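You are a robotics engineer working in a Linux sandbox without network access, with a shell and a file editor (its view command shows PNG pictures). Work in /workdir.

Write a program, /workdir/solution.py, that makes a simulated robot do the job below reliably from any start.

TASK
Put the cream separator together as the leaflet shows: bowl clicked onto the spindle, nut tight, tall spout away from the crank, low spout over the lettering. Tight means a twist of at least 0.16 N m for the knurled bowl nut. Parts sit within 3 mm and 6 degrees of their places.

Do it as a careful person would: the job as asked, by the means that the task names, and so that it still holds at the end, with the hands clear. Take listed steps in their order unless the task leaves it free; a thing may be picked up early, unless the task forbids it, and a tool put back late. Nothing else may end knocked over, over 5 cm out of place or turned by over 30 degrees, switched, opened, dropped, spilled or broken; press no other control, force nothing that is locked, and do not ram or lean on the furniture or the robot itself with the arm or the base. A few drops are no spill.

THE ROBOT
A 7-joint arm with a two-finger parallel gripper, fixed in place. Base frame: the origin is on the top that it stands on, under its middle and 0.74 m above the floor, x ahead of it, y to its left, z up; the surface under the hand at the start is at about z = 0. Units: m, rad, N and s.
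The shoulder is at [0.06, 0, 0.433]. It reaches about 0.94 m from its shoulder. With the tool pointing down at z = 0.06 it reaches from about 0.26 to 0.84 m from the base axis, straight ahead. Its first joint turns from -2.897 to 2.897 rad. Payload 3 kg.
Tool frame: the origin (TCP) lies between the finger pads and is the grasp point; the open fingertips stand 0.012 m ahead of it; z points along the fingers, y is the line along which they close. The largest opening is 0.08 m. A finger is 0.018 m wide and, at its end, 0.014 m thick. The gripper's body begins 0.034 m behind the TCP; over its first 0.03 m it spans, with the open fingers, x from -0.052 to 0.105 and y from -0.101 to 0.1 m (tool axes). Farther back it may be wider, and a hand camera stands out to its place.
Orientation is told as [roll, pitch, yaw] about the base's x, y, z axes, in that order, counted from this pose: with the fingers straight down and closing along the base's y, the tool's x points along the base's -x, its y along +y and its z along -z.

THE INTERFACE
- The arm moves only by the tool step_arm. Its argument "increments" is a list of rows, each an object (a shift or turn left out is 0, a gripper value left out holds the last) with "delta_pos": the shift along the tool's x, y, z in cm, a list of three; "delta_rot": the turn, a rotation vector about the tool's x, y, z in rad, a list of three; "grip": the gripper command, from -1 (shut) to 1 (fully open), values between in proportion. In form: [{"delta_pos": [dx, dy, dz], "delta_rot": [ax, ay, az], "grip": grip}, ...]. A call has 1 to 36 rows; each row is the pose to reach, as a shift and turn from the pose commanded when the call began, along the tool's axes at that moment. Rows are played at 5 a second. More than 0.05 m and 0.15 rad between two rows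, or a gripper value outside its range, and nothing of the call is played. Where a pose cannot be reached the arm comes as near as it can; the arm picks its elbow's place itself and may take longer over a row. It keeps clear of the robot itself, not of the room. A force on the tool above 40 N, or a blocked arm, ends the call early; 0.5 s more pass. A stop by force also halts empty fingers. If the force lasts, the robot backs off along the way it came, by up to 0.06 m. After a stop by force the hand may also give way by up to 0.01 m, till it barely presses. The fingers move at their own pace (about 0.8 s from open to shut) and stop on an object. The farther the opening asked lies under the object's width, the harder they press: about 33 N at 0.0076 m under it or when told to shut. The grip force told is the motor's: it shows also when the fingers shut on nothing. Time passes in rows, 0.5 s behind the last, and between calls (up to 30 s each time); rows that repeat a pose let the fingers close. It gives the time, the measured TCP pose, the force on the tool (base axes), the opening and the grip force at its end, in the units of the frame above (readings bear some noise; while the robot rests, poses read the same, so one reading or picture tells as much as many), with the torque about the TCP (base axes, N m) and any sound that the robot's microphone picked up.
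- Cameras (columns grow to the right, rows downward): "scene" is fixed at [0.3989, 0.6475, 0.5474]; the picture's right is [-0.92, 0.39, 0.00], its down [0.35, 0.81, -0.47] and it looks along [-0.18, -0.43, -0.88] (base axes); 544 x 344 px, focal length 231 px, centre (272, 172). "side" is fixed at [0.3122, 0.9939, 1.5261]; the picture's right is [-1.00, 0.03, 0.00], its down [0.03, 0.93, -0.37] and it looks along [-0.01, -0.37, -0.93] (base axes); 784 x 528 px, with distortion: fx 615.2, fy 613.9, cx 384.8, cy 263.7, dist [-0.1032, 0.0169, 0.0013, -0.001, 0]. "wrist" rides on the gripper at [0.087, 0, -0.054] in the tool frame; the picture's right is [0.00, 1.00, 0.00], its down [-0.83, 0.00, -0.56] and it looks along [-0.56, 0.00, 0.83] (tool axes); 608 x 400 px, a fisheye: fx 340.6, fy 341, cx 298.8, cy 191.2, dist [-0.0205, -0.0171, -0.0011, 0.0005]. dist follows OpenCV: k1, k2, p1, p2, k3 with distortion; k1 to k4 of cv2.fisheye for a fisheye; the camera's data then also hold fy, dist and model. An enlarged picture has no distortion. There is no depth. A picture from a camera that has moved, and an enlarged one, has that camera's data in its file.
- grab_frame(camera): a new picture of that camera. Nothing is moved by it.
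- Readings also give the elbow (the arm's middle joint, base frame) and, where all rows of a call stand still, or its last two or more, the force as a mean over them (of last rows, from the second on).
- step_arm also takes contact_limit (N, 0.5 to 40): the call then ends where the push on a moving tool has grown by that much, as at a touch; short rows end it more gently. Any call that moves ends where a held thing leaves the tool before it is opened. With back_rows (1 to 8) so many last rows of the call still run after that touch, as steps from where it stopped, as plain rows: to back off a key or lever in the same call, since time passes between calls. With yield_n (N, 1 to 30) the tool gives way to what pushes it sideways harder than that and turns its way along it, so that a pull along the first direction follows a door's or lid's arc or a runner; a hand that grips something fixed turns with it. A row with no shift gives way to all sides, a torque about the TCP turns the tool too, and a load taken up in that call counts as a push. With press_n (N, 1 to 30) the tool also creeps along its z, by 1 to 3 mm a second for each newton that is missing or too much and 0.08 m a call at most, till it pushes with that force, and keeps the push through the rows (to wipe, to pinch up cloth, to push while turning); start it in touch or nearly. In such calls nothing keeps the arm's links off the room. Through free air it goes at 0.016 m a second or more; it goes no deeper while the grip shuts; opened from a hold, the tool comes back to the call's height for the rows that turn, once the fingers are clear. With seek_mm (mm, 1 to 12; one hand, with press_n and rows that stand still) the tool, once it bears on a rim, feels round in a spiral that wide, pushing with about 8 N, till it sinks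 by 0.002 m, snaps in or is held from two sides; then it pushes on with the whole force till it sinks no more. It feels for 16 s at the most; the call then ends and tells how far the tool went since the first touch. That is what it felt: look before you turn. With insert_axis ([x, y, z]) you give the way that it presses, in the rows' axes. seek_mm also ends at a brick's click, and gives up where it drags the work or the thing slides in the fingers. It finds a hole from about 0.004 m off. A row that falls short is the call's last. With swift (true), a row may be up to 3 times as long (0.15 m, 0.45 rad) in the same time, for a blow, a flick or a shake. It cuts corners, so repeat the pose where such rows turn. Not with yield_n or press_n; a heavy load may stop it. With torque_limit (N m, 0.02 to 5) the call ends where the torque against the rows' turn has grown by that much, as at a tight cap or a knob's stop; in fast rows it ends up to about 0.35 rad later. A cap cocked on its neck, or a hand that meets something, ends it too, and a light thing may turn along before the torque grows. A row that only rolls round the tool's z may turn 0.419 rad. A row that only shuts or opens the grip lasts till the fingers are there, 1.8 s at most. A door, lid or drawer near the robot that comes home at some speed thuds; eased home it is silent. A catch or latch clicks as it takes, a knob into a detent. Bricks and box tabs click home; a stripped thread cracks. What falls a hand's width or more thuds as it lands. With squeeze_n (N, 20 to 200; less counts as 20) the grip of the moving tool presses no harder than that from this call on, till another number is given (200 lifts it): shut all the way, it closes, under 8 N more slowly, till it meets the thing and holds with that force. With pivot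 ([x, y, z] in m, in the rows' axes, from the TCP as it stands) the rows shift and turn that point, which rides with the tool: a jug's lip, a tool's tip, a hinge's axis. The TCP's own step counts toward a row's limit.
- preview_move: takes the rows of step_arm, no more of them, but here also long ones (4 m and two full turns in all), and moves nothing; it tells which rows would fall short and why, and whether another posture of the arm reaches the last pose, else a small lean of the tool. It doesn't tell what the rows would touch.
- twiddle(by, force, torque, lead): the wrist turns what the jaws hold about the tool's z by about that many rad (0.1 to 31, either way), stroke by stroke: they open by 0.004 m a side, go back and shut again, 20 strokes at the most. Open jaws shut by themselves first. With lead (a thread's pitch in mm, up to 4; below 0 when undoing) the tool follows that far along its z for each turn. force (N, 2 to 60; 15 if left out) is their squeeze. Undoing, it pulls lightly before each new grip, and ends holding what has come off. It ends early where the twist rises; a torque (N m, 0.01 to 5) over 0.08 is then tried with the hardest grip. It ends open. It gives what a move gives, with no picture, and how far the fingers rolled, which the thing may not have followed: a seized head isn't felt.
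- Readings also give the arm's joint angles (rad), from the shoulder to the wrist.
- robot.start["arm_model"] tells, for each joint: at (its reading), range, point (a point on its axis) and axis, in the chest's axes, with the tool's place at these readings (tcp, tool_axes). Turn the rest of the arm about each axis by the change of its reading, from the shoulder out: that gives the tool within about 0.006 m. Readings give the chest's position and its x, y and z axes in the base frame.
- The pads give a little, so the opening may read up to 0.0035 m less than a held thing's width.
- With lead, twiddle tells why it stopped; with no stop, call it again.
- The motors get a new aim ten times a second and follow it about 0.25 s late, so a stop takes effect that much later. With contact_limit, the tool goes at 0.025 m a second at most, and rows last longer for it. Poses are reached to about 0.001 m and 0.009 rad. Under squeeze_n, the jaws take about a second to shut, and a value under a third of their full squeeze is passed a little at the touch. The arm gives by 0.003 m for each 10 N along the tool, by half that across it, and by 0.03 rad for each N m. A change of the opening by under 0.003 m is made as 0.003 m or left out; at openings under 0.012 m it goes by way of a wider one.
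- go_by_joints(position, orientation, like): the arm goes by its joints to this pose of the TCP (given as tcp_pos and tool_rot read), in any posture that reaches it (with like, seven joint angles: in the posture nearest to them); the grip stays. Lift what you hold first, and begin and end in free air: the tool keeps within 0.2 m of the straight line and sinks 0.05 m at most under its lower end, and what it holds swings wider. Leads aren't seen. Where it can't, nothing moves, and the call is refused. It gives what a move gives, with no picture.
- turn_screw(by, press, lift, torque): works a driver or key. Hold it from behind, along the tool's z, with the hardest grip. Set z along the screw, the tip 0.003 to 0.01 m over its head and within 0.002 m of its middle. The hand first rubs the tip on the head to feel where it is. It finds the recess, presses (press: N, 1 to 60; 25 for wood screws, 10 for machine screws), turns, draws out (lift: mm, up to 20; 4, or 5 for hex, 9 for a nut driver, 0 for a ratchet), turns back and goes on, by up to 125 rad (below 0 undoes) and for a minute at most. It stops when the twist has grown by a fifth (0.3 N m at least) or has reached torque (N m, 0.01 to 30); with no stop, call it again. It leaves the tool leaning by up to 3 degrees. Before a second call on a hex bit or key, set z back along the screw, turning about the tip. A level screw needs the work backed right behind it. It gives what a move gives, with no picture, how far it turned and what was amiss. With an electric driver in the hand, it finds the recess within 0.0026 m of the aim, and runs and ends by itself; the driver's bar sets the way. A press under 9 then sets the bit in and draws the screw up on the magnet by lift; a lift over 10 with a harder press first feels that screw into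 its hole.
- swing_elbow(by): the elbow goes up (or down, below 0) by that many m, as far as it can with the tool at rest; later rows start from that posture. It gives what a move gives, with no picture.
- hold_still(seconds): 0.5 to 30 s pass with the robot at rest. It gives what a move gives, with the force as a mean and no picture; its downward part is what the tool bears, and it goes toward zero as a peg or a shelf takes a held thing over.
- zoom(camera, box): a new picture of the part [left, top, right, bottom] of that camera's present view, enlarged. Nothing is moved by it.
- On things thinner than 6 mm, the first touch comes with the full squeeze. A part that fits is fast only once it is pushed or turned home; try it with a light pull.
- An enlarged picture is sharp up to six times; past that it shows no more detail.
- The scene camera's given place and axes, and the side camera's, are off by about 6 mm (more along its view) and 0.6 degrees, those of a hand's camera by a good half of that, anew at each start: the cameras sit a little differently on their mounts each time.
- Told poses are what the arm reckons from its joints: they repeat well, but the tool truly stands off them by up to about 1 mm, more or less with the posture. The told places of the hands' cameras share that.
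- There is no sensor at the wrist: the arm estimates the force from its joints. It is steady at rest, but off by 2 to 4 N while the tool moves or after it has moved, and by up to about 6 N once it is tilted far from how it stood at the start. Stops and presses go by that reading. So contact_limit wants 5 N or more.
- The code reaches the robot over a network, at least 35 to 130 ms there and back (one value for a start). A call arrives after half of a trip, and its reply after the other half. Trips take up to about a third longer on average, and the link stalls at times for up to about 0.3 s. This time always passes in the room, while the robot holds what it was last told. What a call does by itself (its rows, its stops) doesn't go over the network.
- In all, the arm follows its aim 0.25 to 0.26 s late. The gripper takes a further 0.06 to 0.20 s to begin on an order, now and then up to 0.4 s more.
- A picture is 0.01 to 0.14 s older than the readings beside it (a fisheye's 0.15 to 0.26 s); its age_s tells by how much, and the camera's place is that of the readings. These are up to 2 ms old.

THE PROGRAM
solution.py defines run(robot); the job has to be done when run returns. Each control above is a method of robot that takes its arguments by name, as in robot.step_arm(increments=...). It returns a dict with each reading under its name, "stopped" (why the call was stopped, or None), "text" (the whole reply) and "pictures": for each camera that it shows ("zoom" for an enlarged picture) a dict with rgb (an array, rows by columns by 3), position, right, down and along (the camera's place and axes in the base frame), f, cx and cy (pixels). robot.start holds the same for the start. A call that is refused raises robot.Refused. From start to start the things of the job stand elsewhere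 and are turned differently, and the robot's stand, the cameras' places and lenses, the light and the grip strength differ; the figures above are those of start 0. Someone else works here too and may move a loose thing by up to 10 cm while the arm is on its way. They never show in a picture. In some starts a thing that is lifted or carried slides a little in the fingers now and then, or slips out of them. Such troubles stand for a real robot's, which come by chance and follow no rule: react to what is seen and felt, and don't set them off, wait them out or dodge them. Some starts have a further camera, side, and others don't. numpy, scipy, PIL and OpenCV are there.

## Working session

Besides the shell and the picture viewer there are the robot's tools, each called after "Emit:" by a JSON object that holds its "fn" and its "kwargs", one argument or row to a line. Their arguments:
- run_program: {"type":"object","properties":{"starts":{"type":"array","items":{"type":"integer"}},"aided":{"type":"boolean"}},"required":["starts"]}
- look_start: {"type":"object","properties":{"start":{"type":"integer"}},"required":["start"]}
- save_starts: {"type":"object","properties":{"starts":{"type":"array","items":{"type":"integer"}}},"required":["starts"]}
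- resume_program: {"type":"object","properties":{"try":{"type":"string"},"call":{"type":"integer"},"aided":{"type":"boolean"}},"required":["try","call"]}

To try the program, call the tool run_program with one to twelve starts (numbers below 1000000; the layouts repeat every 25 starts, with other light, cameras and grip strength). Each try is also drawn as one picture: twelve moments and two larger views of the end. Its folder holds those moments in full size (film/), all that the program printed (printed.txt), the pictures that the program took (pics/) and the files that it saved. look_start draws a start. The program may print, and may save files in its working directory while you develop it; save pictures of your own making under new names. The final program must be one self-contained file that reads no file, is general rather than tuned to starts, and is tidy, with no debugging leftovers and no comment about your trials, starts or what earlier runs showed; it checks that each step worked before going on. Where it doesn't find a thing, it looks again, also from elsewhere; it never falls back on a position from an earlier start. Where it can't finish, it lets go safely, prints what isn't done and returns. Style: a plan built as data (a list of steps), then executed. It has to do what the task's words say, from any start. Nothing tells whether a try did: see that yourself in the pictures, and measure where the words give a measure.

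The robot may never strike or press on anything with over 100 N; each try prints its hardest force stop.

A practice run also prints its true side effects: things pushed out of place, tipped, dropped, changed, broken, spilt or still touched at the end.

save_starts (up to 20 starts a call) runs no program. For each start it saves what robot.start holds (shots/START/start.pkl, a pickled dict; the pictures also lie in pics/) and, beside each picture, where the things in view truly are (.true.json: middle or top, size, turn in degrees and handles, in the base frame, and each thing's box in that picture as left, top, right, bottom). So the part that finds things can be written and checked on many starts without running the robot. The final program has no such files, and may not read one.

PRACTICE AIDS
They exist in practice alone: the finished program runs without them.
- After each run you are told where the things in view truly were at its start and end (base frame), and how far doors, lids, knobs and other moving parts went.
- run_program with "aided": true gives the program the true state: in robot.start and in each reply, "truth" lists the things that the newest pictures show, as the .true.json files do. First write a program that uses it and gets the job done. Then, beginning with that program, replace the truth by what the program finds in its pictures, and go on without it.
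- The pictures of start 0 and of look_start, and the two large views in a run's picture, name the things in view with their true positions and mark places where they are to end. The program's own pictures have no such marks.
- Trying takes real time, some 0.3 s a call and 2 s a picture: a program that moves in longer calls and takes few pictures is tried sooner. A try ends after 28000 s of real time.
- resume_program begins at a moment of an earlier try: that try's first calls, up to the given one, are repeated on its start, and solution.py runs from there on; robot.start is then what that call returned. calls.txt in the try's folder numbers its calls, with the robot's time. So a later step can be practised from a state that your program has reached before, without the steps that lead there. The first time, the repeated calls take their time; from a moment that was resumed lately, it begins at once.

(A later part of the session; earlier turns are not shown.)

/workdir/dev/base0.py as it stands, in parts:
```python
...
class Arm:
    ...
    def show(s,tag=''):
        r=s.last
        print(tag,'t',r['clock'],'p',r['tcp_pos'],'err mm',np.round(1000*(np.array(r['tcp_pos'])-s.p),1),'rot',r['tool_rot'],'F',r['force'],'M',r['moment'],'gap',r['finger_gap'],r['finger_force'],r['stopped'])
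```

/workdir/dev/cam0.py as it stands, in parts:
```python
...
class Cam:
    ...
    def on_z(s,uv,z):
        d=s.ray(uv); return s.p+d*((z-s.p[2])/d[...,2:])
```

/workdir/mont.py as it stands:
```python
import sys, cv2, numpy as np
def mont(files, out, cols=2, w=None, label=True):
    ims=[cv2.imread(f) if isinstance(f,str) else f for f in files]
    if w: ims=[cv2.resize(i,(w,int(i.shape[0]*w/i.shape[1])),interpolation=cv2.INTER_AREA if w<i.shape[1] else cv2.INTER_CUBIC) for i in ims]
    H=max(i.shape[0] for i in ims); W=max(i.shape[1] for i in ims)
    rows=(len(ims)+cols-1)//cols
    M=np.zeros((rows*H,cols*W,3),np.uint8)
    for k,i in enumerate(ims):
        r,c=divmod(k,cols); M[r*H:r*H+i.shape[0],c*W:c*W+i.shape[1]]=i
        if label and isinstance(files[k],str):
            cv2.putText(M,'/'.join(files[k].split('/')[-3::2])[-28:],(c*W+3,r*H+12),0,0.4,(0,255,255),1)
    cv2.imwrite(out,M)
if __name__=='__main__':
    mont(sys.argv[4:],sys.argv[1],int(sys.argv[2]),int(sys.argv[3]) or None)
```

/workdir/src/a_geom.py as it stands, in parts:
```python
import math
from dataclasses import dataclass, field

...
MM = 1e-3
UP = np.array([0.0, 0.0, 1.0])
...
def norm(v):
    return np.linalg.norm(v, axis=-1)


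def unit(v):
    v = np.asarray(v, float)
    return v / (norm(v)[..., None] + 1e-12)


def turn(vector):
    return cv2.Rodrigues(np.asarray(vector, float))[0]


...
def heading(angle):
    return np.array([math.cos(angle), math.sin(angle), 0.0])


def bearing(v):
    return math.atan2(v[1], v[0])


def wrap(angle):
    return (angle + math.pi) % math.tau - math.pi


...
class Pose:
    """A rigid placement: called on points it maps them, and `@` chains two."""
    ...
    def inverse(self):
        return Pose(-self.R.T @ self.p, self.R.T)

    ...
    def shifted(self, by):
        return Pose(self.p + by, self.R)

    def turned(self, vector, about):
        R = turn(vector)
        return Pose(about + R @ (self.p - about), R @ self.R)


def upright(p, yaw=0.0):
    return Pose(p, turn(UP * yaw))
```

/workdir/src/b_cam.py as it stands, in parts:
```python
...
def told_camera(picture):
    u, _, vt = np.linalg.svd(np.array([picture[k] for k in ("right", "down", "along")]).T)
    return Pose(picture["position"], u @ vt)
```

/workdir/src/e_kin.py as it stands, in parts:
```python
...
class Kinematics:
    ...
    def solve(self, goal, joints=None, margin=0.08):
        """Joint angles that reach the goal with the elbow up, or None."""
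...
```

View /workdir/tmp/a.png

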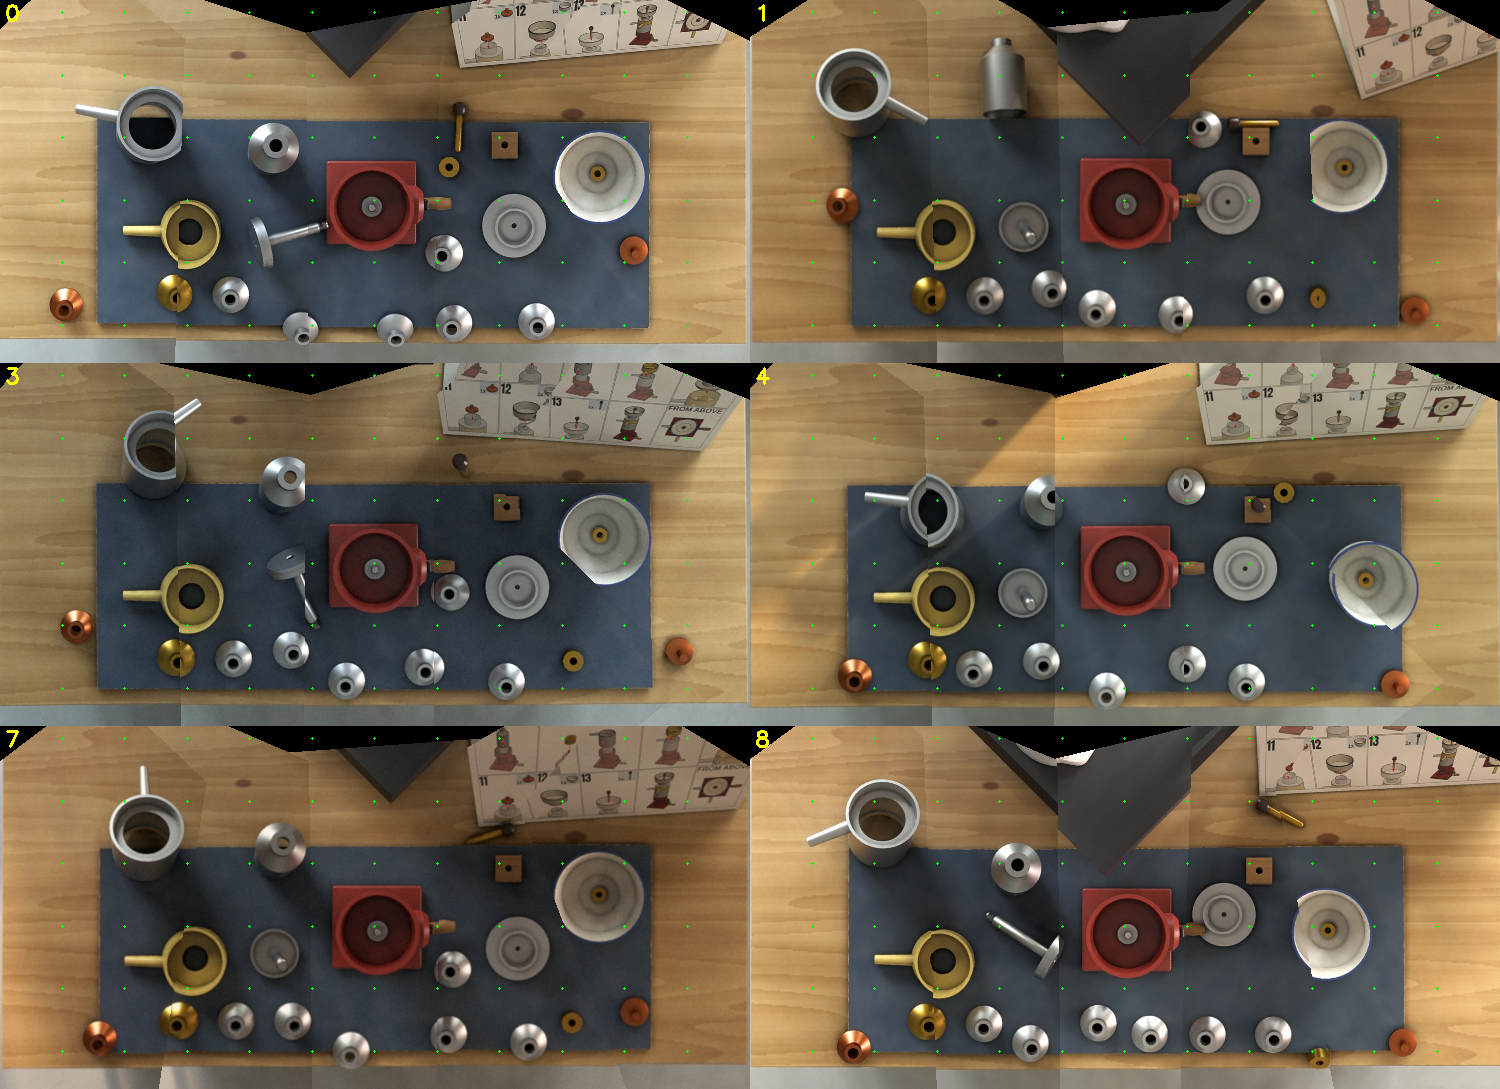

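```bash
cd /workdir; cat > src/b_shapes.py <<'E'


# ---------------------------------------------------------------- solids

class Lathe:
    """A turned solid, from a closed (radius, height) profile in mm that runs
    outward along the underside and back along the top. A third entry marks a
    corner that is too faint to look for."""

    def __init__(self, profile, pose=Pose()):
        self.faint = [len(corner) > 2 or corner[0] == 0 for corner in profile]
        self.corners = np.array([corner[:2] for corner in profile]) * MM
        self.sides = [(a, b) for a, b in zip(self.corners, np.roll(self.corners, -1, 0)) if a[0] + b[0] > 0]
        self.pose = pose

    @staticmethod
    def ring(radius, height, count):
        angles = (np.arange(count) + 0.5) * math.tau / count
        spokes = np.c_[np.cos(angles), np.sin(angles), np.zeros(count)]
        return radius * spokes + height * UP, np.cross(UP, spokes)

    def edges(self, eye):
        """Points and tangents on the creases, and on the outline as seen from eye."""
        eye = self.pose.inverse(eye)
        lines = [self.ring(r, z, int(330 * math.sqrt(r))) for (r, z), faint in zip(self.corners, self.faint) if not faint]
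        for a, b in self.sides:
            dr, dz = b - a
            graze = (dz * a[0] + dr * (eye[2] - a[1])) / (dz * norm(eye[:2]) + 1e-9) if dz > 2 * MM else 1
            if abs(graze) < 0.97:
                count = max(2, int(norm(b - a) / (3 * MM)))
                along = a + np.outer((np.arange(count) + 0.5) / count, b - a)
                for side in (-1, 1):
                    plane = np.array([heading(bearing(eye) + side * math.acos(graze)), UP])
                    lines.append((along @ plane, np.tile(unit(b - a) @ plane, (count, 1))))
        if not lines:
            return np.zeros((0, 3)), np.zeros((0, 3))
        points, tangents = map(np.concatenate, zip(*lines))
        return self.pose(points), tangents @ self.pose.R.T

    def surface(self, spacing):
        rings = [self.ring(r, z, 1 + int(math.tau * r / spacing))[0]
                 for a, b in self.sides for r, z in np.linspace(a, b, 1 + int(norm(b - a) / spacing), endpoint=False)]
        return self.pose(np.concatenate(rings))

    def hides(self, points, eye):
        back = self.pose.inverse
        p = back(points)
        d = unit(back(eye) - p)
        (r0, z0), (r1, z1) = (np.array(ends).T[:, :, None] for ends in zip(*self.sides))
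        flat = abs(z1 - z0) < 1e-5
        t = (z0 - p[:, 2]) / (d[:, 2] + 1e-12)
        r = np.hypot(p[:, 0] + t * d[:, 0], p[:, 1] + t * d[:, 1])
        hit = flat & (t > MM / 2) & ((r - r0) * (r - r1) < 0)
        slope = (r1 - r0) / np.where(flat, 1, z1 - z0)
        wall = r0 + slope * (p[:, 2] - z0)
        a = (d[:, :2] ** 2).sum(1) - (slope * d[:, 2]) ** 2 + 1e-12
        b = (p[:, :2] * d[:, :2]).sum(1) - wall * slope * d[:, 2]
        root = b * b - a * ((p[:, :2] ** 2).sum(1) - wall ** 2)
        for side in (-1, 1):
            t = (side * np.sqrt(np.maximum(root, 0)) - b) / a
            z = p[:, 2] + t * d[:, 2]
            hit |= ~flat & (root > 1e-12) & (t > MM / 2) & ((z - z0) * (z - z1) < 0)
        return hit.any(0)

    def distance(self, points):
        """How far the points are from the solid; below zero inside it."""
        p = self.pose.inverse(points)
        q = np.stack([norm(p[..., :2]), p[..., 2]], -1)
        gap, inside = np.inf, False
        for a, b in self.sides:
            along = np.clip((q - a) @ (b - a) / ((b - a) @ (b - a)), 0, 1)
            gap = np.minimum(gap, norm(q - a - along[..., None] * (b - a)))
            if a[1] != b[1]:
                wall = a[0] + (q[..., 1] - a[1]) * (b[0] - a[0]) / (b[1] - a[1])
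                inside ^= ((a[1] > q[..., 1]) != (b[1] > q[..., 1])) & (q[..., 0] < wall)
        return np.where(inside, -gap, gap)


class Block:
    """A box, from its x, y and z ranges in mm."""

    def __init__(self, x, y, z, pose=Pose()):
        low, high = np.sort([x, y, z], axis=1).T * MM
        self.half = (high - low) / 2
        self.pose = pose @ Pose((low + high) / 2)

    def lattice(self, spacing):
        axes = [np.linspace(-h, h, 2 + int(2 * h / spacing)) for h in self.half]
        points = np.stack(np.meshgrid(*axes), -1).reshape(-1, 3)
        return points, abs(points) > self.half - 1e-9

    def edges(self, eye):
        points, outer = self.lattice(max(3 * MM, self.half.max() / 20))
        on_edge = outer.sum(1) == 2
        return self.pose(points[on_edge]), ~outer[on_edge] @ self.pose.R.T

    def surface(self, spacing):
        points, outer = self.lattice(spacing)
        return self.pose(points[outer.any(1)])

    def hides(self, points, eye):
        back = self.pose.inverse
        p = back(points)
        d = unit(back(eye) - p) + 1e-12
        t = np.sort([(0.1 * MM - self.half - p) / d, (self.half - 0.1 * MM - p) / d], axis=0)
        return t[1].min(1) > np.maximum(t[0].max(1), 0)

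    def distance(self, points):
        q = abs(self.pose.inverse(points)) - self.half
        return norm(np.maximum(q, 0)) + np.minimum(q.max(-1), 0)


class Shape:
    """A rigid thing made of solids; its origin is under the middle of its foot."""

    def __init__(self, *solids, colour=None):
        self.solids, self.colour = solids, colour

    @cached_property
    def cloud(self):
        return np.concatenate([solid.surface(5 * MM) for solid in self.solids])

    @cached_property
    def height(self):
        return self.cloud[:, 2].max()

    @cached_property
    def middle(self):
        return UP * self.height / 2

    @cached_property
    def radius(self):
        return norm(self.cloud - self.middle).max()

    def hides(self, points, eye):
        return np.any([solid.hides(points, eye) for solid in self.solids], axis=0)

    def distance(self, points):
        return np.min([solid.distance(points) for solid in self.solids], axis=0)

    def edges(self, eye):
        points, tangents = map(np.concatenate, zip(*(solid.edges(eye) for solid in self.solids)))
        seen = ~self.hides(points, eye)
        return points[seen], tangents[seen]


@dataclass(eq=False)
class Thing:
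    """A shape at a place; score is the share of its edges that the pictures showed."""
    shape: Shape
    pose: Pose
    score: float = 0.0

    @property
    def middle(self):
        return self.pose(self.shape.middle)

    @property
    def cloud(self):
        return self.pose(self.shape.cloud)

    def distance(self, points):
        return self.shape.distance(self.pose.inverse(points))

    def hides(self, points, eye):
        back = self.pose.inverse
        return self.shape.hides(back(points), back(eye))


def along_x(x, z, droop=0.0):
    """Lays a solid's axis along x, from the point (x, 0, z) in mm."""
    return Pose(np.array([x, 0, z]) * MM, turn([0, math.pi / 2 + droop, 0]))


def rod(radius, length, pose):
    return Lathe([(0, 0), (radius, 0, FAINT), (radius, length), (0, length)], pose)


def cone(radius, shoulder, height, colour):
    return Shape(Lathe([(radius - 2, 0, FAINT), (radius, 0), (radius, 1.8), (13, shoulder), (13, height),
                        (8.3, height), (8.3, shoulder - 1, FAINT)]), colour=colour)


FAINT = "faint"

# Colours as (log red/green, log blue/green).
STEEL, BRASS, COPPER, YELLOW, RED = (0.0, 0.0), (0.25, -0.85), (0.65, -0.4), (0.15, -0.65), (0.8, 0.0)

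BOWL = Shape(Lathe([(0, 24), (5.3, 24, FAINT), (5.3, 1, FAINT), (6.4, 0), (38, 0), (38, 14), (34.4, 14), (34.4, 6, FAINT),
                    (7.8, 6), (7.8, 110, FAINT), (6, 114), (6, 123, FAINT), (5, 126), (0, 126)]), colour=STEEL)
DISTRIBUTOR = cone(27, 13.7, 24, COPPER)
DISC = cone(29, 16.3, 24, STEEL)
TOP_DISC = cone(29, 16.3, 25, BRASS)
HOOD = Shape(Lathe([(31, 0), (34, 0), (34, 78.5), (16, 97.6), (16, 107.8), (8.2, 107.8), (8.2, 95, FAINT), (31, 77, FAINT)]),
             colour=STEEL)
NUT = Shape(Lathe([(6, 0), (15.8, 0), (15.8, 15), (6, 15)]), colour=BRASS)
TALL_SPOUT = Shape(Lathe([(41, 0), (45, 0), (45, 5, FAINT), (49.9, 5), (49.9, 87), (45.9, 87), (45.9, 70, FAINT), (32.9, 70),
                          (32.9, 67), (41, 67, FAINT)]), rod(8, 60, along_x(49, 76, 0.14)), colour=STEEL)
LOW_SPOUT = Shape(Lathe([(20.9, 0, FAINT), (45, 0), (45, 5, FAINT), (49.9, 5), (49.9, 41), (45.9, 41), (45.9, 10, FAINT), (20.9, 10)]),
                  rod(8, 60, along_x(49, 20, 0.14)), colour=YELLOW)
CHAMBER = Shape(Lathe([(4, 0, FAINT), (45, 0), (45, 7, FAINT), (49.9, 7), (49.9, 10), (29, 10, FAINT), (29, 39.2), (25.5, 39.2),
                       (25.5, 10, FAINT), (4, 10)]), colour=STEEL)
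FLOAT = Shape(Lathe([(0, 0), (22, 0), (22, 8), (6, 11), (6, 25), (0, 25)]), colour=COPPER)
TANK = Shape(Lathe([(4.9, 0, FAINT), (24.5, 0, FAINT), (24.5, 6, FAINT), (32, 6, FAINT), (32, 14, FAINT), (61, 28, FAINT),
                    (64, 64, FAINT), (65, 64), (65, 68), (62, 68), (59.5, 28), (31, 12, FAINT), (11, 12, FAINT), (11, 26),
                    (4.9, 26)]), colour=STEEL)
STOPPER = Shape(Lathe([(0, 0), (4.5, 0), (4.8, 61, FAINT), (8, 61, FAINT), (11, 64), (11, 76), (7, 80), (0, 80)]))
HOUSING = Shape(Lathe([(0, 12), (47, 12, FAINT), (35, 26, FAINT), (35, 72, FAINT), (51, 86.5), (51, 125), (46, 125), (46, 92, FAINT),
                       (13, 92, FAINT), (13, 96.3), (5, 96.3, FAINT), (5, 118.5, FAINT), (3.3, 120), (0, 120)]),
                Block((-69, 69), (-65, 65), (0, 12)),
                Lathe([(0, 0), (30, 0, FAINT), (30, 38), (22, 46, FAINT), (0, 46)], along_x(30, 54)),
                Block((78, 84), (-8, 8), (18, 62)),
                rod(9.5, 45, along_x(84, 26)), colour=RED)
HOLDER = Shape(Block((-20, 20), (-20, 20), (0, 20)), Lathe([(5.2, 1, FAINT), (6, 1, FAINT), (6, 20, FAINT), (5.2, 20)]))


def hand(gap):
    """The gripper in tool axes: two pads, two shanks, body, cameras and wrist."""
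    g = gap / MM / 2
    return Shape(*(Block((-9, 9), (s * g, s * (g + 14.5)), (-6, 12)) for s in (-1, 1)),
                 *(Block((-10.5, 10.5), (s * (g + 8), s * (g + 21)), (-15, -6)) for s in (-1, 1)),
                 *(Block((-10.5, 10.5), (s * (g + 11), s * (g + 26)), (-34, -15)) for s in (-1, 1)),
                 Block((-22, 22), (-101, 101), (-60, -34)), Block((-29, 29), (-101, 101), (-110, -60)),
                 Block((-52, -29), (-17, 17), (-82, -44)),
                 Block((-14, 14), (-14, 14), (-14, 14), Pose([0.094, 0, -0.065], turn([0, -0.6, 0]))),
                 Block((29, 85), (-6, 6), (-96, -68)), Block((-44, 44), (-88, 103), (-148, -110)),
                 Block((-45, 45), (-45, 45), (-265, -148)))
E
rm src/b_cam.py; sed -i 's/^from dataclasses import dataclass, field/from dataclasses import dataclass\nfrom functools import cached_property/' src/a_geom.py
cat > src/c_cam.py <<'E'


# ---------------------------------------------------------------- pictures

class Lens:
    """Pinhole or fisheye projection from camera axes to pixels."""

    def __init__(self, picture):
        self.focal = np.array([picture["f"], picture.get("fy", picture["f"])])
        self.centre = np.array([picture["cx"], picture["cy"]])
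        self.size = np.array(picture["rgb"].shape[1::-1])
        self.fisheye = picture["dist"] if picture.get("model") == "fisheye" else None

    def pixels(self, q):
        if self.fisheye is None:
            return q[..., :2] / np.maximum(q[..., 2:], 1e-4) * self.focal + self.centre
        t = np.minimum(np.arctan2(norm(q[..., :2]), q[..., 2]), 1.4)[..., None]
        bent = t * (1 + sum(k * t ** (2 * i + 2) for i, k in enumerate(self.fisheye)))
        return unit(q[..., :2]) * bent * self.focal + self.centre


def told_camera(picture):
    u, _, vt = np.linalg.svd(np.array([picture[k] for k in ("right", "down", "along")]).T)
    return Pose(picture["position"], u @ vt)


class View:
    """A picture of the hand's camera, with its edges sorted by direction."""
    DIRECTIONS = 12

    def __init__(self, picture, correction, gripper):
        self.lens, self.told, self.gripper = Lens(picture), told_camera(picture), gripper
        self.camera = self.told @ correction
        rgb = picture["rgb"].astype(np.float32)
        self.log = cv2.GaussianBlur(np.log(rgb + 20), (0, 0), 1.0)
        self.tint = self.log[..., [0, 2]] - self.log[..., [1]]
        self.gradient = [cv2.Sobel(self.log, -1, dx, 1 - dx) / 8 for dx in (1, 0)]

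    @cached_property
    def edge_distance(self):
        """Per direction, each pixel's distance to the nearest edge that runs that way."""
        gx, gy = self.gradient
        xx, yy, xy = (gx * gx).mean(2), (gy * gy).mean(2), (gx * gy).mean(2)
        size = np.sqrt(xx + yy)
        xx, yy, xy = (cv2.GaussianBlur(a, (0, 0), 1.0) for a in (xx, yy, xy))
        normal = np.arctan2(2 * xy, xx - yy) / 2
        floor = max(0.011, 3.2 * np.percentile(size, 35))
        dx, dy = (np.int16(np.minimum(size / floor, 300) * 100 * f(normal)) for f in (np.cos, np.sin))
        edges = cv2.Canny(dx, dy, 100, 180, L2gradient=True) > 0
        maps = []
        for k in range(self.DIRECTIONS):
            off = abs(wrap(2 * (normal - k * math.pi / self.DIRECTIONS))) / 2
            maps.append(cv2.distanceTransform(np.uint8(~(edges & (off < 0.27))), cv2.DIST_L2, 3))
        return np.minimum(maps, 200)

    def pixels(self, points):
        return self.lens.pixels(self.camera.inverse(points))

    def scale(self, point):
        """Metres to a pixel at that point."""
        return max(self.camera.inverse(point)[2], 0.02) / self.lens.focal[0]

    def within(self, uv, border=3):
        return ((uv > border) & (uv < self.lens.size - border)).all(-1)

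    def shows(self, points, others=()):
        seen = self.within(self.pixels(points)) & ~self.gripper.hides(points, self.camera.p)
        middle = points.mean(0) if len(points) else self.camera.p
        spread = norm(points - middle).max(initial=0)
        ray = unit(self.camera.p - middle)
        for other in others:
            if norm(np.cross(other.middle - middle, ray)) < other.shape.radius + spread:
                seen &= ~other.hides(points, self.camera.p)
        return seen

    def outline(self, thing, others=(), most=None):
        """The thing's edge points that this picture should show, with their tangents."""
        points, tangents = thing.shape.edges(thing.pose.inverse(self.camera.p))
        if most and len(points) > most:
            kept = np.linspace(0, len(points) - 1, most).astype(int)
            points, tangents = points[kept], tangents[kept]
        points, tangents = thing.pose(points), tangents @ thing.pose.R.T
        seen = self.shows(points, others)
        return points[seen], tangents[seen]

    def normals(self, points, tangents):
        run = unit(self.pixels(points + 1e-4 * tangents) - self.pixels(points))
        return np.stack([-run[..., 1], run[..., 0]], -1)

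    def lookup(self, image, points, *lead):
        uv = np.clip(self.pixels(points) + 0.5, 0, self.lens.size - 1).astype(int)
        return image[(*lead, uv[..., 1], uv[..., 0])]

    def agreement(self, points, normals, tolerance):
        """From 0 to 1: how near each point is to an edge of the right direction."""
        direction = np.rint(np.arctan2(normals[..., 1], normals[..., 0]) * self.DIRECTIONS / math.pi).astype(int)
        miss = self.lookup(self.edge_distance, points, direction % self.DIRECTIONS)
        width = max(1.3, tolerance / self.scale(points.reshape(-1, 3)[0]))
        return np.exp(-0.5 * (miss / width) ** 2)

    def nearest_edges(self, uv, normals, reach):
        """Along each normal: the offset of the best edge within reach (pixels), and its weight."""
        steps = np.arange(-reach, reach + 0.01, 0.5)
        grid = np.float32(uv[:, None] + steps[:, None] * normals[:, None])
        gx, gy = (cv2.remap(g, grid[..., 0], grid[..., 1], cv2.INTER_CUBIC) for g in self.gradient)
        nx, ny = normals.T[:, :, None, None]
        across, along = norm(gx * nx + gy * ny), norm(gy * nx - gx * ny)
        left, mid, right = across[:, :-2], across[:, 1:-1], across[:, 2:]
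        clear = np.maximum(mid - 1.5 * along[:, 1:-1], 0) * (mid > left) * (mid >= right)
        weight = clear / (clear + 0.03) * np.exp(-1.4 * (steps[1:-1] / reach) ** 2)
        offset = steps[1:-1] + 0.25 * (left - right) / np.minimum(left - 2 * mid + right, -1e-9)
        best = np.arange(len(uv)), weight.argmax(1)
        return np.clip(offset[best], -reach, reach), weight[best]
E
cat > src/d_find.py <<'E'


# ---------------------------------------------------------------- finding things

def spread(shift=0.0, lift=0.0, tilt=0.0, yaw=0.0):
    """How far a pose may be off: x, y, z in m, then turns about them in rad."""
    return np.array([shift, shift, lift, tilt, tilt, yaw])


def nudged(thing, change):
    return Thing(thing.shape, thing.pose.turned(change[3:], thing.middle).shifted(change[:3]))


def rate(thing, views, others=(), tolerance=0.35 * MM):
    """The share of the thing's visible edges that the pictures show."""
    marks = [np.zeros(12)]
    for view in views:
        points, tangents = view.outline(thing, others)
        if len(points):
            marks.append(view.agreement(points, view.normals(points, tangents), tolerance))
    return np.concatenate(marks).mean()


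def anneal(thing, views, doubt, others=(), rounds=5, count=400):
    """A random search for the pose whose edges best meet those of the pictures."""
    random = np.random.default_rng(0)
    lever = np.r_[np.ones(3), np.full(3, thing.shape.radius * 0.6)]
    scatter = np.diag(doubt)
    for _ in range(rounds):
        changes = random.normal(size=(count, 6)) @ scatter
        changes[0] = 0
        turns = Rotation.from_rotvec(changes[:, 3:]).as_matrix()
        tolerance = max(0.4 * MM, 0.35 * (changes.std(0) * lever).max())
        marks = np.zeros(count)
        for view in views:
            points, tangents = view.outline(thing, others, 110)
            if len(points):
                moved = (points - thing.middle) @ turns.transpose(0, 2, 1) + thing.middle + changes[:, None, :3]
                marks += view.agreement(moved, view.normals(points, tangents), tolerance).sum(1)
        best = changes[np.argsort(-marks)[:count // 25]]
        thing = nudged(thing, best[:4].mean(0))
        values, vectors = np.linalg.eigh(0.75 * np.cov(best.T) + 0.15 * scatter.T @ scatter)
        scatter = (vectors * np.sqrt(np.maximum(values, 0))).T
    return thing


def edge_matches(thing, view, reach, others=()):
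    """Edge points of the thing, with the pixel, normal and weight of the edge seen near each."""
    points, tangents = view.outline(thing, others)
    if not len(points):
        return points, np.zeros((0, 2)), np.zeros((0, 2)), np.zeros(0)
    uv, normals = view.pixels(points), view.normals(points, tangents)
    offset, weight = view.nearest_edges(uv, normals, max(2.0, reach / view.scale(thing.middle)))
    return points, uv + normals * offset[:, None], normals, weight


def polish(thing, views, doubt, others=(), reaches=(1.5, 1.0, 0.7, 0.4)):
    """Fits the pose to the edges nearby by robust least squares."""
    for reach in np.array(reaches) * MM:
        rows, misses, weights = [np.zeros((1, 6))], [[0.0]], [[0.0]]
        for view in views:
            points, seen, normals, weight = edge_matches(thing, view, reach, others)
            scale, uv = view.scale(thing.middle), view.pixels(points)
            slope = np.stack([((view.pixels(points + 1e-5 * e) - uv) * normals).sum(1) for e in np.eye(3)], 1) * scale / 1e-5
            rows.append(np.c_[slope, np.cross(points - thing.middle, slope)] * doubt)
            misses.append(((seen - uv) * normals).sum(1) * scale)
            weights.append(weight ** 2)
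        J, miss, weight = map(np.concatenate, (rows, misses, weights))
        change = np.zeros(6)
        for softness in (1 / 2, 1 / 3, 1 / 4, 1 / 4):
            w = weight / (1 + ((miss - J @ change) / (softness * reach)) ** 2) / (0.5 * MM) ** 2
            change = np.linalg.solve(J.T @ (J * w[:, None]) + np.eye(6), J.T @ (w * miss))
        thing = nudged(thing, change * doubt)
    thing.score = rate(thing, views, others)
    return thing


def fit(thing, views, doubt, others=()):
    """The better of a fit from where the thing is thought to be and a fit after a search."""
    starts = thing, anneal(thing, views, doubt, others)
    return max((polish(start, views, doubt, others) for start in starts), key=lambda t: t.score)


def colour_miss(thing, views, others=()):
    """How far the thing's colour in the pictures is from that of its material."""
    if thing.shape.colour is None:
        return 0.0
    cloud = thing.cloud[::1 + len(thing.shape.cloud) // 400]
    tints = [view.lookup(view.tint, cloud[view.shows(cloud, [thing, *others])]) for view in views]
    tints = np.concatenate(tints)
    return norm(np.median(tints, 0) - thing.shape.colour) if len(tints) else np.inf


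def scan(shape, tilt, yaws, view, spots, step, keep):
    """Tries the shape, at one tilt and some yaws, on each spot (a point of the surface
    that it would rest on); gives the best few, apart from each other."""
    found = []
    tiles = np.floor(spots[:, :2] / 0.1).astype(int) @ [1000, 1]
    for yaw in yaws:
        R = turn(UP * yaw) @ turn([0, tilt, 0])
        rest = Pose(-R @ shape.middle * [1, 1, 0] - UP * (shape.cloud @ R[2]).min(), R)
        for tile in np.unique(tiles):
            here = spots[tiles == tile]
            centre = here.mean(0)
            points, tangents = view.outline(Thing(shape, rest.shifted(centre)), most=70)
            if len(points) > 35:
                moved = points + (here - centre)[:, None]
                marks = view.agreement(moved, view.normals(points, tangents), 0.7 * step).mean(1)
                found += [Thing(shape, rest.shifted(here[i]), marks[i]) for i in np.argsort(-marks)[:12]]
    best = []
    for thing in sorted(found, key=lambda t: -t.score)[:60 * keep]:
        if len(best) < keep and all(norm(thing.middle - b.middle) + shape.radius * norm(thing.pose.axis - b.pose.axis)
                                    > 0.012 for b in best):
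            best.append(thing)
    return best
E
cat > dev/lib.py <<'E'
import glob,pickle,sys,time
sys.path.insert(0,'/workdir')
for f in sorted(glob.glob('/workdir/src/*.py')): exec(compile(open(f).read(),f,'exec'))
from mont import mont
np.set_printoptions(precision=3,suppress=True,linewidth=170)
def mkview(pic,corr=Pose(),gap=0.08):
    MOUNT=Pose([0.0866,0,-0.0536],np.array([[0,1,0],[-0.8276,0,-0.5613],[-0.5613,0,0.8276]]).T)
    v=View(pic,corr,Thing(hand(gap),told_camera(pic)@MOUNT.inverse)); v.rgb=pic['rgb']; 
    v.gripper=Thing(Shape(*hand(gap).solids[:7]),v.gripper.pose)
    return v
def overlay(v,things,others=(),r=1.2,gamma=0.8):
    im=(255*(v.rgb[...,::-1]/255.)**gamma).astype(np.uint8).copy()
    for t in things:
        P,T=v.outline(t,[o for o in others if o is not t])
        if not len(P): continue
        a=v.agreement(P,v.normals(P,T),0.35*MM)
        for u,s in zip(v.pixels(P),a): cv2.circle(im,(int(u[0]*8),int(u[1]*8)),int(r*8),(0,255,0) if s>0.5 else (255,0,255),-1,cv2.LINE_AA,3)
    return im
E
cat > tmp/t.py <<'E'
exec(open('dev/lib.py').read())
L=pickle.load(open('runs/004_start5/survey.pkl','rb')); c=np.load('tmp/cal.npy'); corr=Pose(c[:3],turn(c[3:]))
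V=lambda n:[mkview(l['pic'],corr) for l in L if l['name']==n]
vs=V('house'); t0=time.time(); h=fit(Thing(HOUSING,upright([.2857,.3289,.01],math.radians(135))),vs,spread(1e-3,1e-3,0,0.01)); print(time.time()-t0,h.pose.p*1000,math.degrees(h.pose.yaw),h.score,colour_miss(h,vs))
ims=[overlay(vs[k],[h]) for k in (0,2,3)]+[overlay(vs[5],[h])]
for n,S,p,y,k in (('low',LOW_SPOUT,[.5255,.1584,.01],-45,1),('tall',TALL_SPOUT,[.51,-.0367,.01],116,2)):
    vs=V(n); t=fit(Thing(S,upright(p,math.radians(y))),vs,spread(1e-3,1e-3,0,0.01)); print(t.pose.p*1000,math.degrees(t.pose.yaw),t.score,colour_miss(t,vs)); ims.append(overlay(vs[k],[t]))
mont(ims,'tmp/a.png',3,520)
E
python3 tmp/t.py
```

```text
1.6331403255462646 [285.737 328.968  10.188] 135.14559352882824 0.6389847394275642 0.15277418039179888
[525.473 158.389   9.75 ] -45.08632442205768 0.6238818334373123 0.03399815313071304
[510.051 -36.683  10.171] 116.53046498946209 0.7144771131631782 0.09871522682086036
```

View /workdir/tmp/a.png

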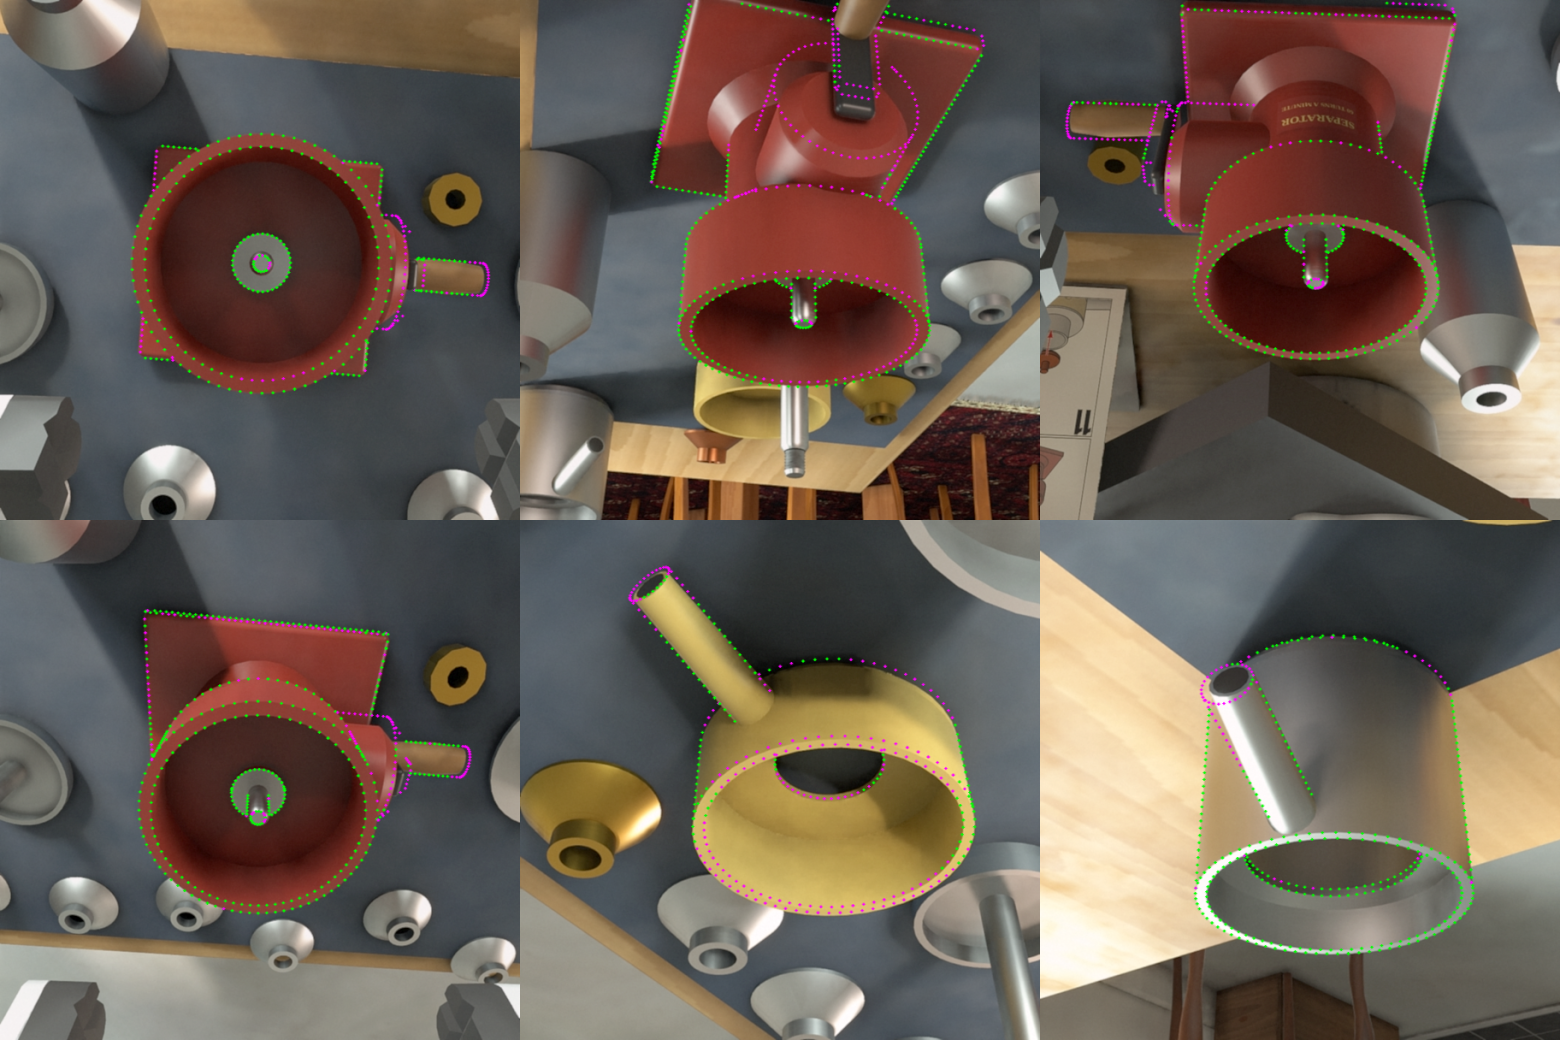

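```bash
cd /workdir; sed -i 's/floor = max(0.011, 3.2 \* np.percentile(size, 35))/floor = max(0.005, 2.6 * np.percentile(size, 25))/' src/c_cam.py; cat >> dev/lib.py <<'E'
def tune(make,x,pose,vs,steps=(3,1.5,0.7,0.3),names=None,others=()):
    x=np.array(x,float)
    for st in steps:
        f=lambda x: rate(Thing(make(x),pose),vs,others,tolerance=max(st*0.5,0.25)*MM)
        best=f(x)
        for it in range(4):
            imp=False
            for i in range(len(x)):
                for d in (-st,st):
                    y=x.copy(); y[i]+=d; s=f(y)
                    if s>best+1e-4: best,x,imp=s,y,True
            if not imp: break
    print(np.round(x,1),round(best,3)); return x
E
cat > tmp/t.py <<'E'
exec(open('dev/lib.py').read())
L=pickle.load(open('runs/004_start5/survey.pkl','rb')); c=np.load('tmp/cal.npy'); corr=Pose(c[:3],turn(c[3:]))
V=lambda n:[mkview(l['pic'],corr) for l in L if l['name']==n]
vs=V('house'); P=upright([.2857,.3290,.0101],math.radians(135)); cup=[Thing(Shape(HOUSING.solids[0]),P)]
tune(lambda x:Shape(Block((-x[0],x[0]),(-x[1],x[1]),(0,x[2]))),[69,65,12],P,vs,(1,.5),others=[Thing(Shape(*HOUSING.solids[::2]),P)])
tune(lambda x:Shape(Lathe([(0,0),(x[0],0,FAINT),(x[0],x[1]),(x[2],x[3]),(0,x[3])],along_x(30,x[4]))),[27,38,19,46,62],P,vs,others=cup)
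tune(lambda x:Shape(Block((x[0],x[1]),(-x[2],x[2]),(x[3],x[4]))),[77,83,8,22,70],P,vs,(2,1,.5),others=cup)
tune(lambda x:Shape(rod(x[0],x[1],along_x(84,x[2]))),[9,43,28],P,vs,(2,1,.5),others=cup)
for n,S,p,y,z in (('low',LOW_SPOUT,[.5255,.1584,.01],-45,20),('tall',TALL_SPOUT,[.51,-.0367,.01],116.3,76)):
    P=upright(p,math.radians(y)); tune(lambda x:Shape(rod(x[0],x[1],along_x(49,x[2],x[3]/60))),[7.5,59,z,8.4],P,V(n),(1,.5,.25),others=[Thing(Shape(S.solids[0]),P)])
vs=V('tank'); P=upright([.0043,.5691,.01])
tune(lambda x:Shape(Lathe([(0,0),(x[0],0),(x[0],x[1],FAINT),(x[2],x[3]),(x[4],64,FAINT),(65,64),(65,68),(0,68)])),[31,14,62,30,64],P,vs[1:]+[mkview(L[30]['pic'],corr),mkview(L[22]['pic'],corr)],(2,1,.5))
vs=V('stopper'); P=upright([.0544,.364,0])
tune(lambda x:Shape(Lathe([(0,0),(x[0],0),(x[1],x[2],FAINT),(x[3],x[2],FAINT),(11,x[4]),(11,x[5]),(x[6],80),(0,80)])),[4.5,4.8,61,8,64,76,7],P,vs,(1,.5,.25))
vs=V('bottom'); P=upright([.4309,.2408,0.01])
tune(lambda x:Shape(Lathe([(0,6),(x[0],6,FAINT),(x[0],x[1],FAINT),(x[2],x[3]),(x[2],123,FAINT),(5,126),(0,126)])),[7.8,110,6,114],P,vs,(.5,.25,.1))
ims=[]
for s,k in ((3,3),(7,4),(4,2)):
    D=pickle.load(open(f'runs/006_start{s}/survey.pkl','rb')); v=mkview(D['L'][k]['pic']); e=v.edge_distance.min(0)==0
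    im=v.rgb[...,::-1].copy(); im[e]=(0,255,0); ims.append(im); print(np.percentile(np.sqrt((v.gradient[0]**2+v.gradient[1]**2).mean(2)),25))
mont(ims,'tmp/a.png',3,520)
E
python3 tmp/t.py
```

```text
[70. 65. 11.] 0.771
[27.  32.   9.3 43.4 62.3] 0.578
[79.  79.   7.  29.  67.5] 0.432
[ 9.  43.5 24.5] 0.636
[ 7.  59.2 19.2  8.4] 0.558
[ 6.2 59.2 76.   9.4] 0.511
[32.5 14.  62.  30.  63.5] 0.652
[ 4.5  5.  60.   7.5 64.5 76.5  7.2] 0.603
[  7.9 109.6   5.7 113.2] 0.585
0.006674303
0.006126614
0.004385869
```

View /workdir/tmp/a.png

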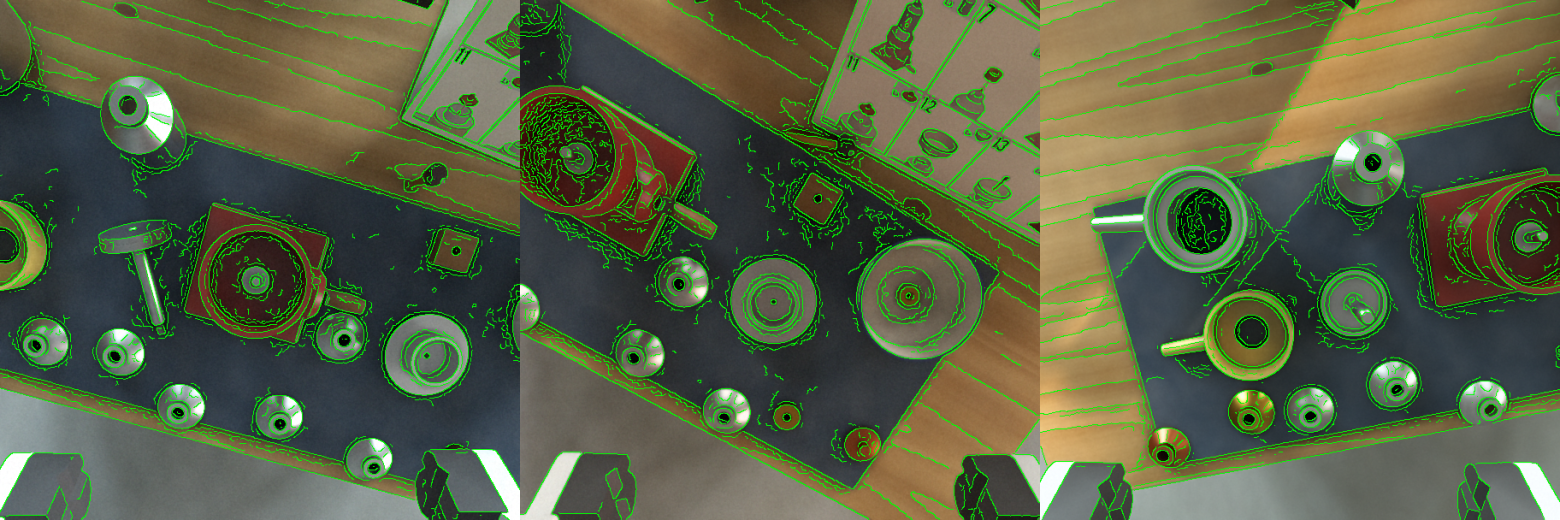

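```bash
cd /workdir; python3 - <<'E'
import re
s=open('src/b_shapes.py').read()
s=s.replace("Block((-69, 69), (-65, 65), (0, 12))","Block((-70, 70), (-65, 65), (0, 11))").replace("Lathe([(0, 0), (30, 0, FAINT), (30, 38), (22, 46, FAINT), (0, 46)], along_x(30, 54))","Lathe([(0, 0), (27, 0, FAINT), (27, 34), (18, 42, FAINT), (0, 42)], along_x(30, 62))")
s=s.replace("Block((78, 84), (-8, 8), (18, 62))","Block((73, 80), (-7, 7), (20, 68))").replace("rod(9.5, 45, along_x(84, 26))","rod(9, 48, along_x(80, 25))")
s=s.replace("rod(8, 60, along_x(49, 76, 0.14))","rod(7, 59, along_x(49, 76, 0.14))").replace("rod(8, 60, along_x(49, 20, 0.14))","rod(7, 59, along_x(49, 19.4, 0.14))")
s=s.replace("(32, 6, FAINT), (32, 14, FAINT), (61, 28, FAINT),\n                    (64, 64, FAINT)","(32.5, 6, FAINT), (32.5, 14, FAINT), (62, 30),\n                    (63.5, 64, FAINT)")
s=s.replace("(4.8, 61, FAINT), (8, 61, FAINT), (11, 64), (11, 76), (7, 80)","(4.9, 60.5, FAINT), (7.5, 60.5, FAINT), (11, 64.3), (11, 76.3), (7, 80)")
s=s.replace("(7.8, 6), (7.8, 110, FAINT), (6, 114), (6, 123, FAINT)","(7.9, 6), (7.9, 109.6, FAINT), (5.8, 113.4), (5.8, 123, FAINT)")
open('src/b_shapes.py','w').write(s)
s=open('src/c_cam.py').read()
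s=s.replace('''        self.log = cv2.GaussianBlur(np.log(rgb + 20), (0, 0), 1.0)
        self.tint = self.log[..., [0, 2]] - self.log[..., [1]]
        self.gradient = [cv2.Sobel(self.log, -1, dx, 1 - dx) / 8 for dx in (1, 0)]
''','''        log = cv2.GaussianBlur(np.log(rgb + 20), (0, 0), 1.0)
        self.tint = log[..., [0, 2]] - log[..., [1]]
        root = np.sqrt(rgb + 15) / 5.5
        grey = root.mean(2, keepdims=True)
        smooth = cv2.GaussianBlur(grey, (0, 0), 1.0)[..., None] + cv2.GaussianBlur(root - grey, (0, 0), 1.5)
        self.gradient = [cv2.Sobel(smooth, -1, dx, 1 - dx) / 8 for dx in (1, 0)]
''')
open('src/c_cam.py','w').write(s)
E
cat > tmp/t.py <<'E'
exec(open('dev/lib.py').read()); exec(open('dev/cam0.py').read())
import json
c=Cam(json.load(open('runs/002_start0/pics/001_zoom.json')))
BL,BR=c.on_z([(96,276),(456,519)],0.003); print(BL,BR,norm(BL-BR))
for z in (0.1,0.15,0.2,0.25,0.3):
    TL,TR=c.on_z([(236,36),(661,297)],z); print(z,TL,TR,round(norm(TL-TR),3),round(norm(TL-BL),3),round(norm(TR-BR),3),round((TL-BL)@unit(BR-BL),3),round((TR-BR)@unit(BR-BL),3))
ims=[]
for s in (0,1,7,8):
    D=pickle.load(open(f'runs/006_start{s}/survey.pkl','rb')); v=mkview(D['L'][0]['pic']); im=v.rgb[...,::-1].copy()
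    for z,col in ((0.1,(0,255,0)),):
        for x in np.arange(0.1,0.25,0.02):
            for y in np.arange(0.1,0.25,0.02): cv2.circle(im,tuple(int(a) for a in v.pixels(np.array([x,y,z]))),1,col if abs(x-.2)>.001 and abs(y-.2)>.001 else (0,0,255),-1)
    ims.append(im)
mont(ims,'tmp/a.png',2)
E
python3 tmp/t.py
```

```text
[0.005 0.322 0.003] [-0.315  0.587  0.003] 0.41443505075777176
0.1 [-0.142  0.106  0.1  ] [-0.506  0.404  0.1  ] 0.47 0.279 0.282 -0.025 0.031
0.15 [-0.126  0.137  0.15 ] [-0.477  0.425  0.15 ] 0.454 0.27 0.273 -0.018 0.022
0.2 [-0.11   0.168  0.2  ] [-0.448  0.445  0.2  ] 0.437 0.275 0.277 -0.01 0.013
0.25 [-0.094  0.199  0.25 ] [-0.42   0.466  0.25 ] 0.421 0.293 0.294 -0.002 0.004
0.3 [-0.078  0.23   0.3  ] [-0.391  0.487  0.3  ] 0.404 0.322 0.323 0.005 -0.005
```

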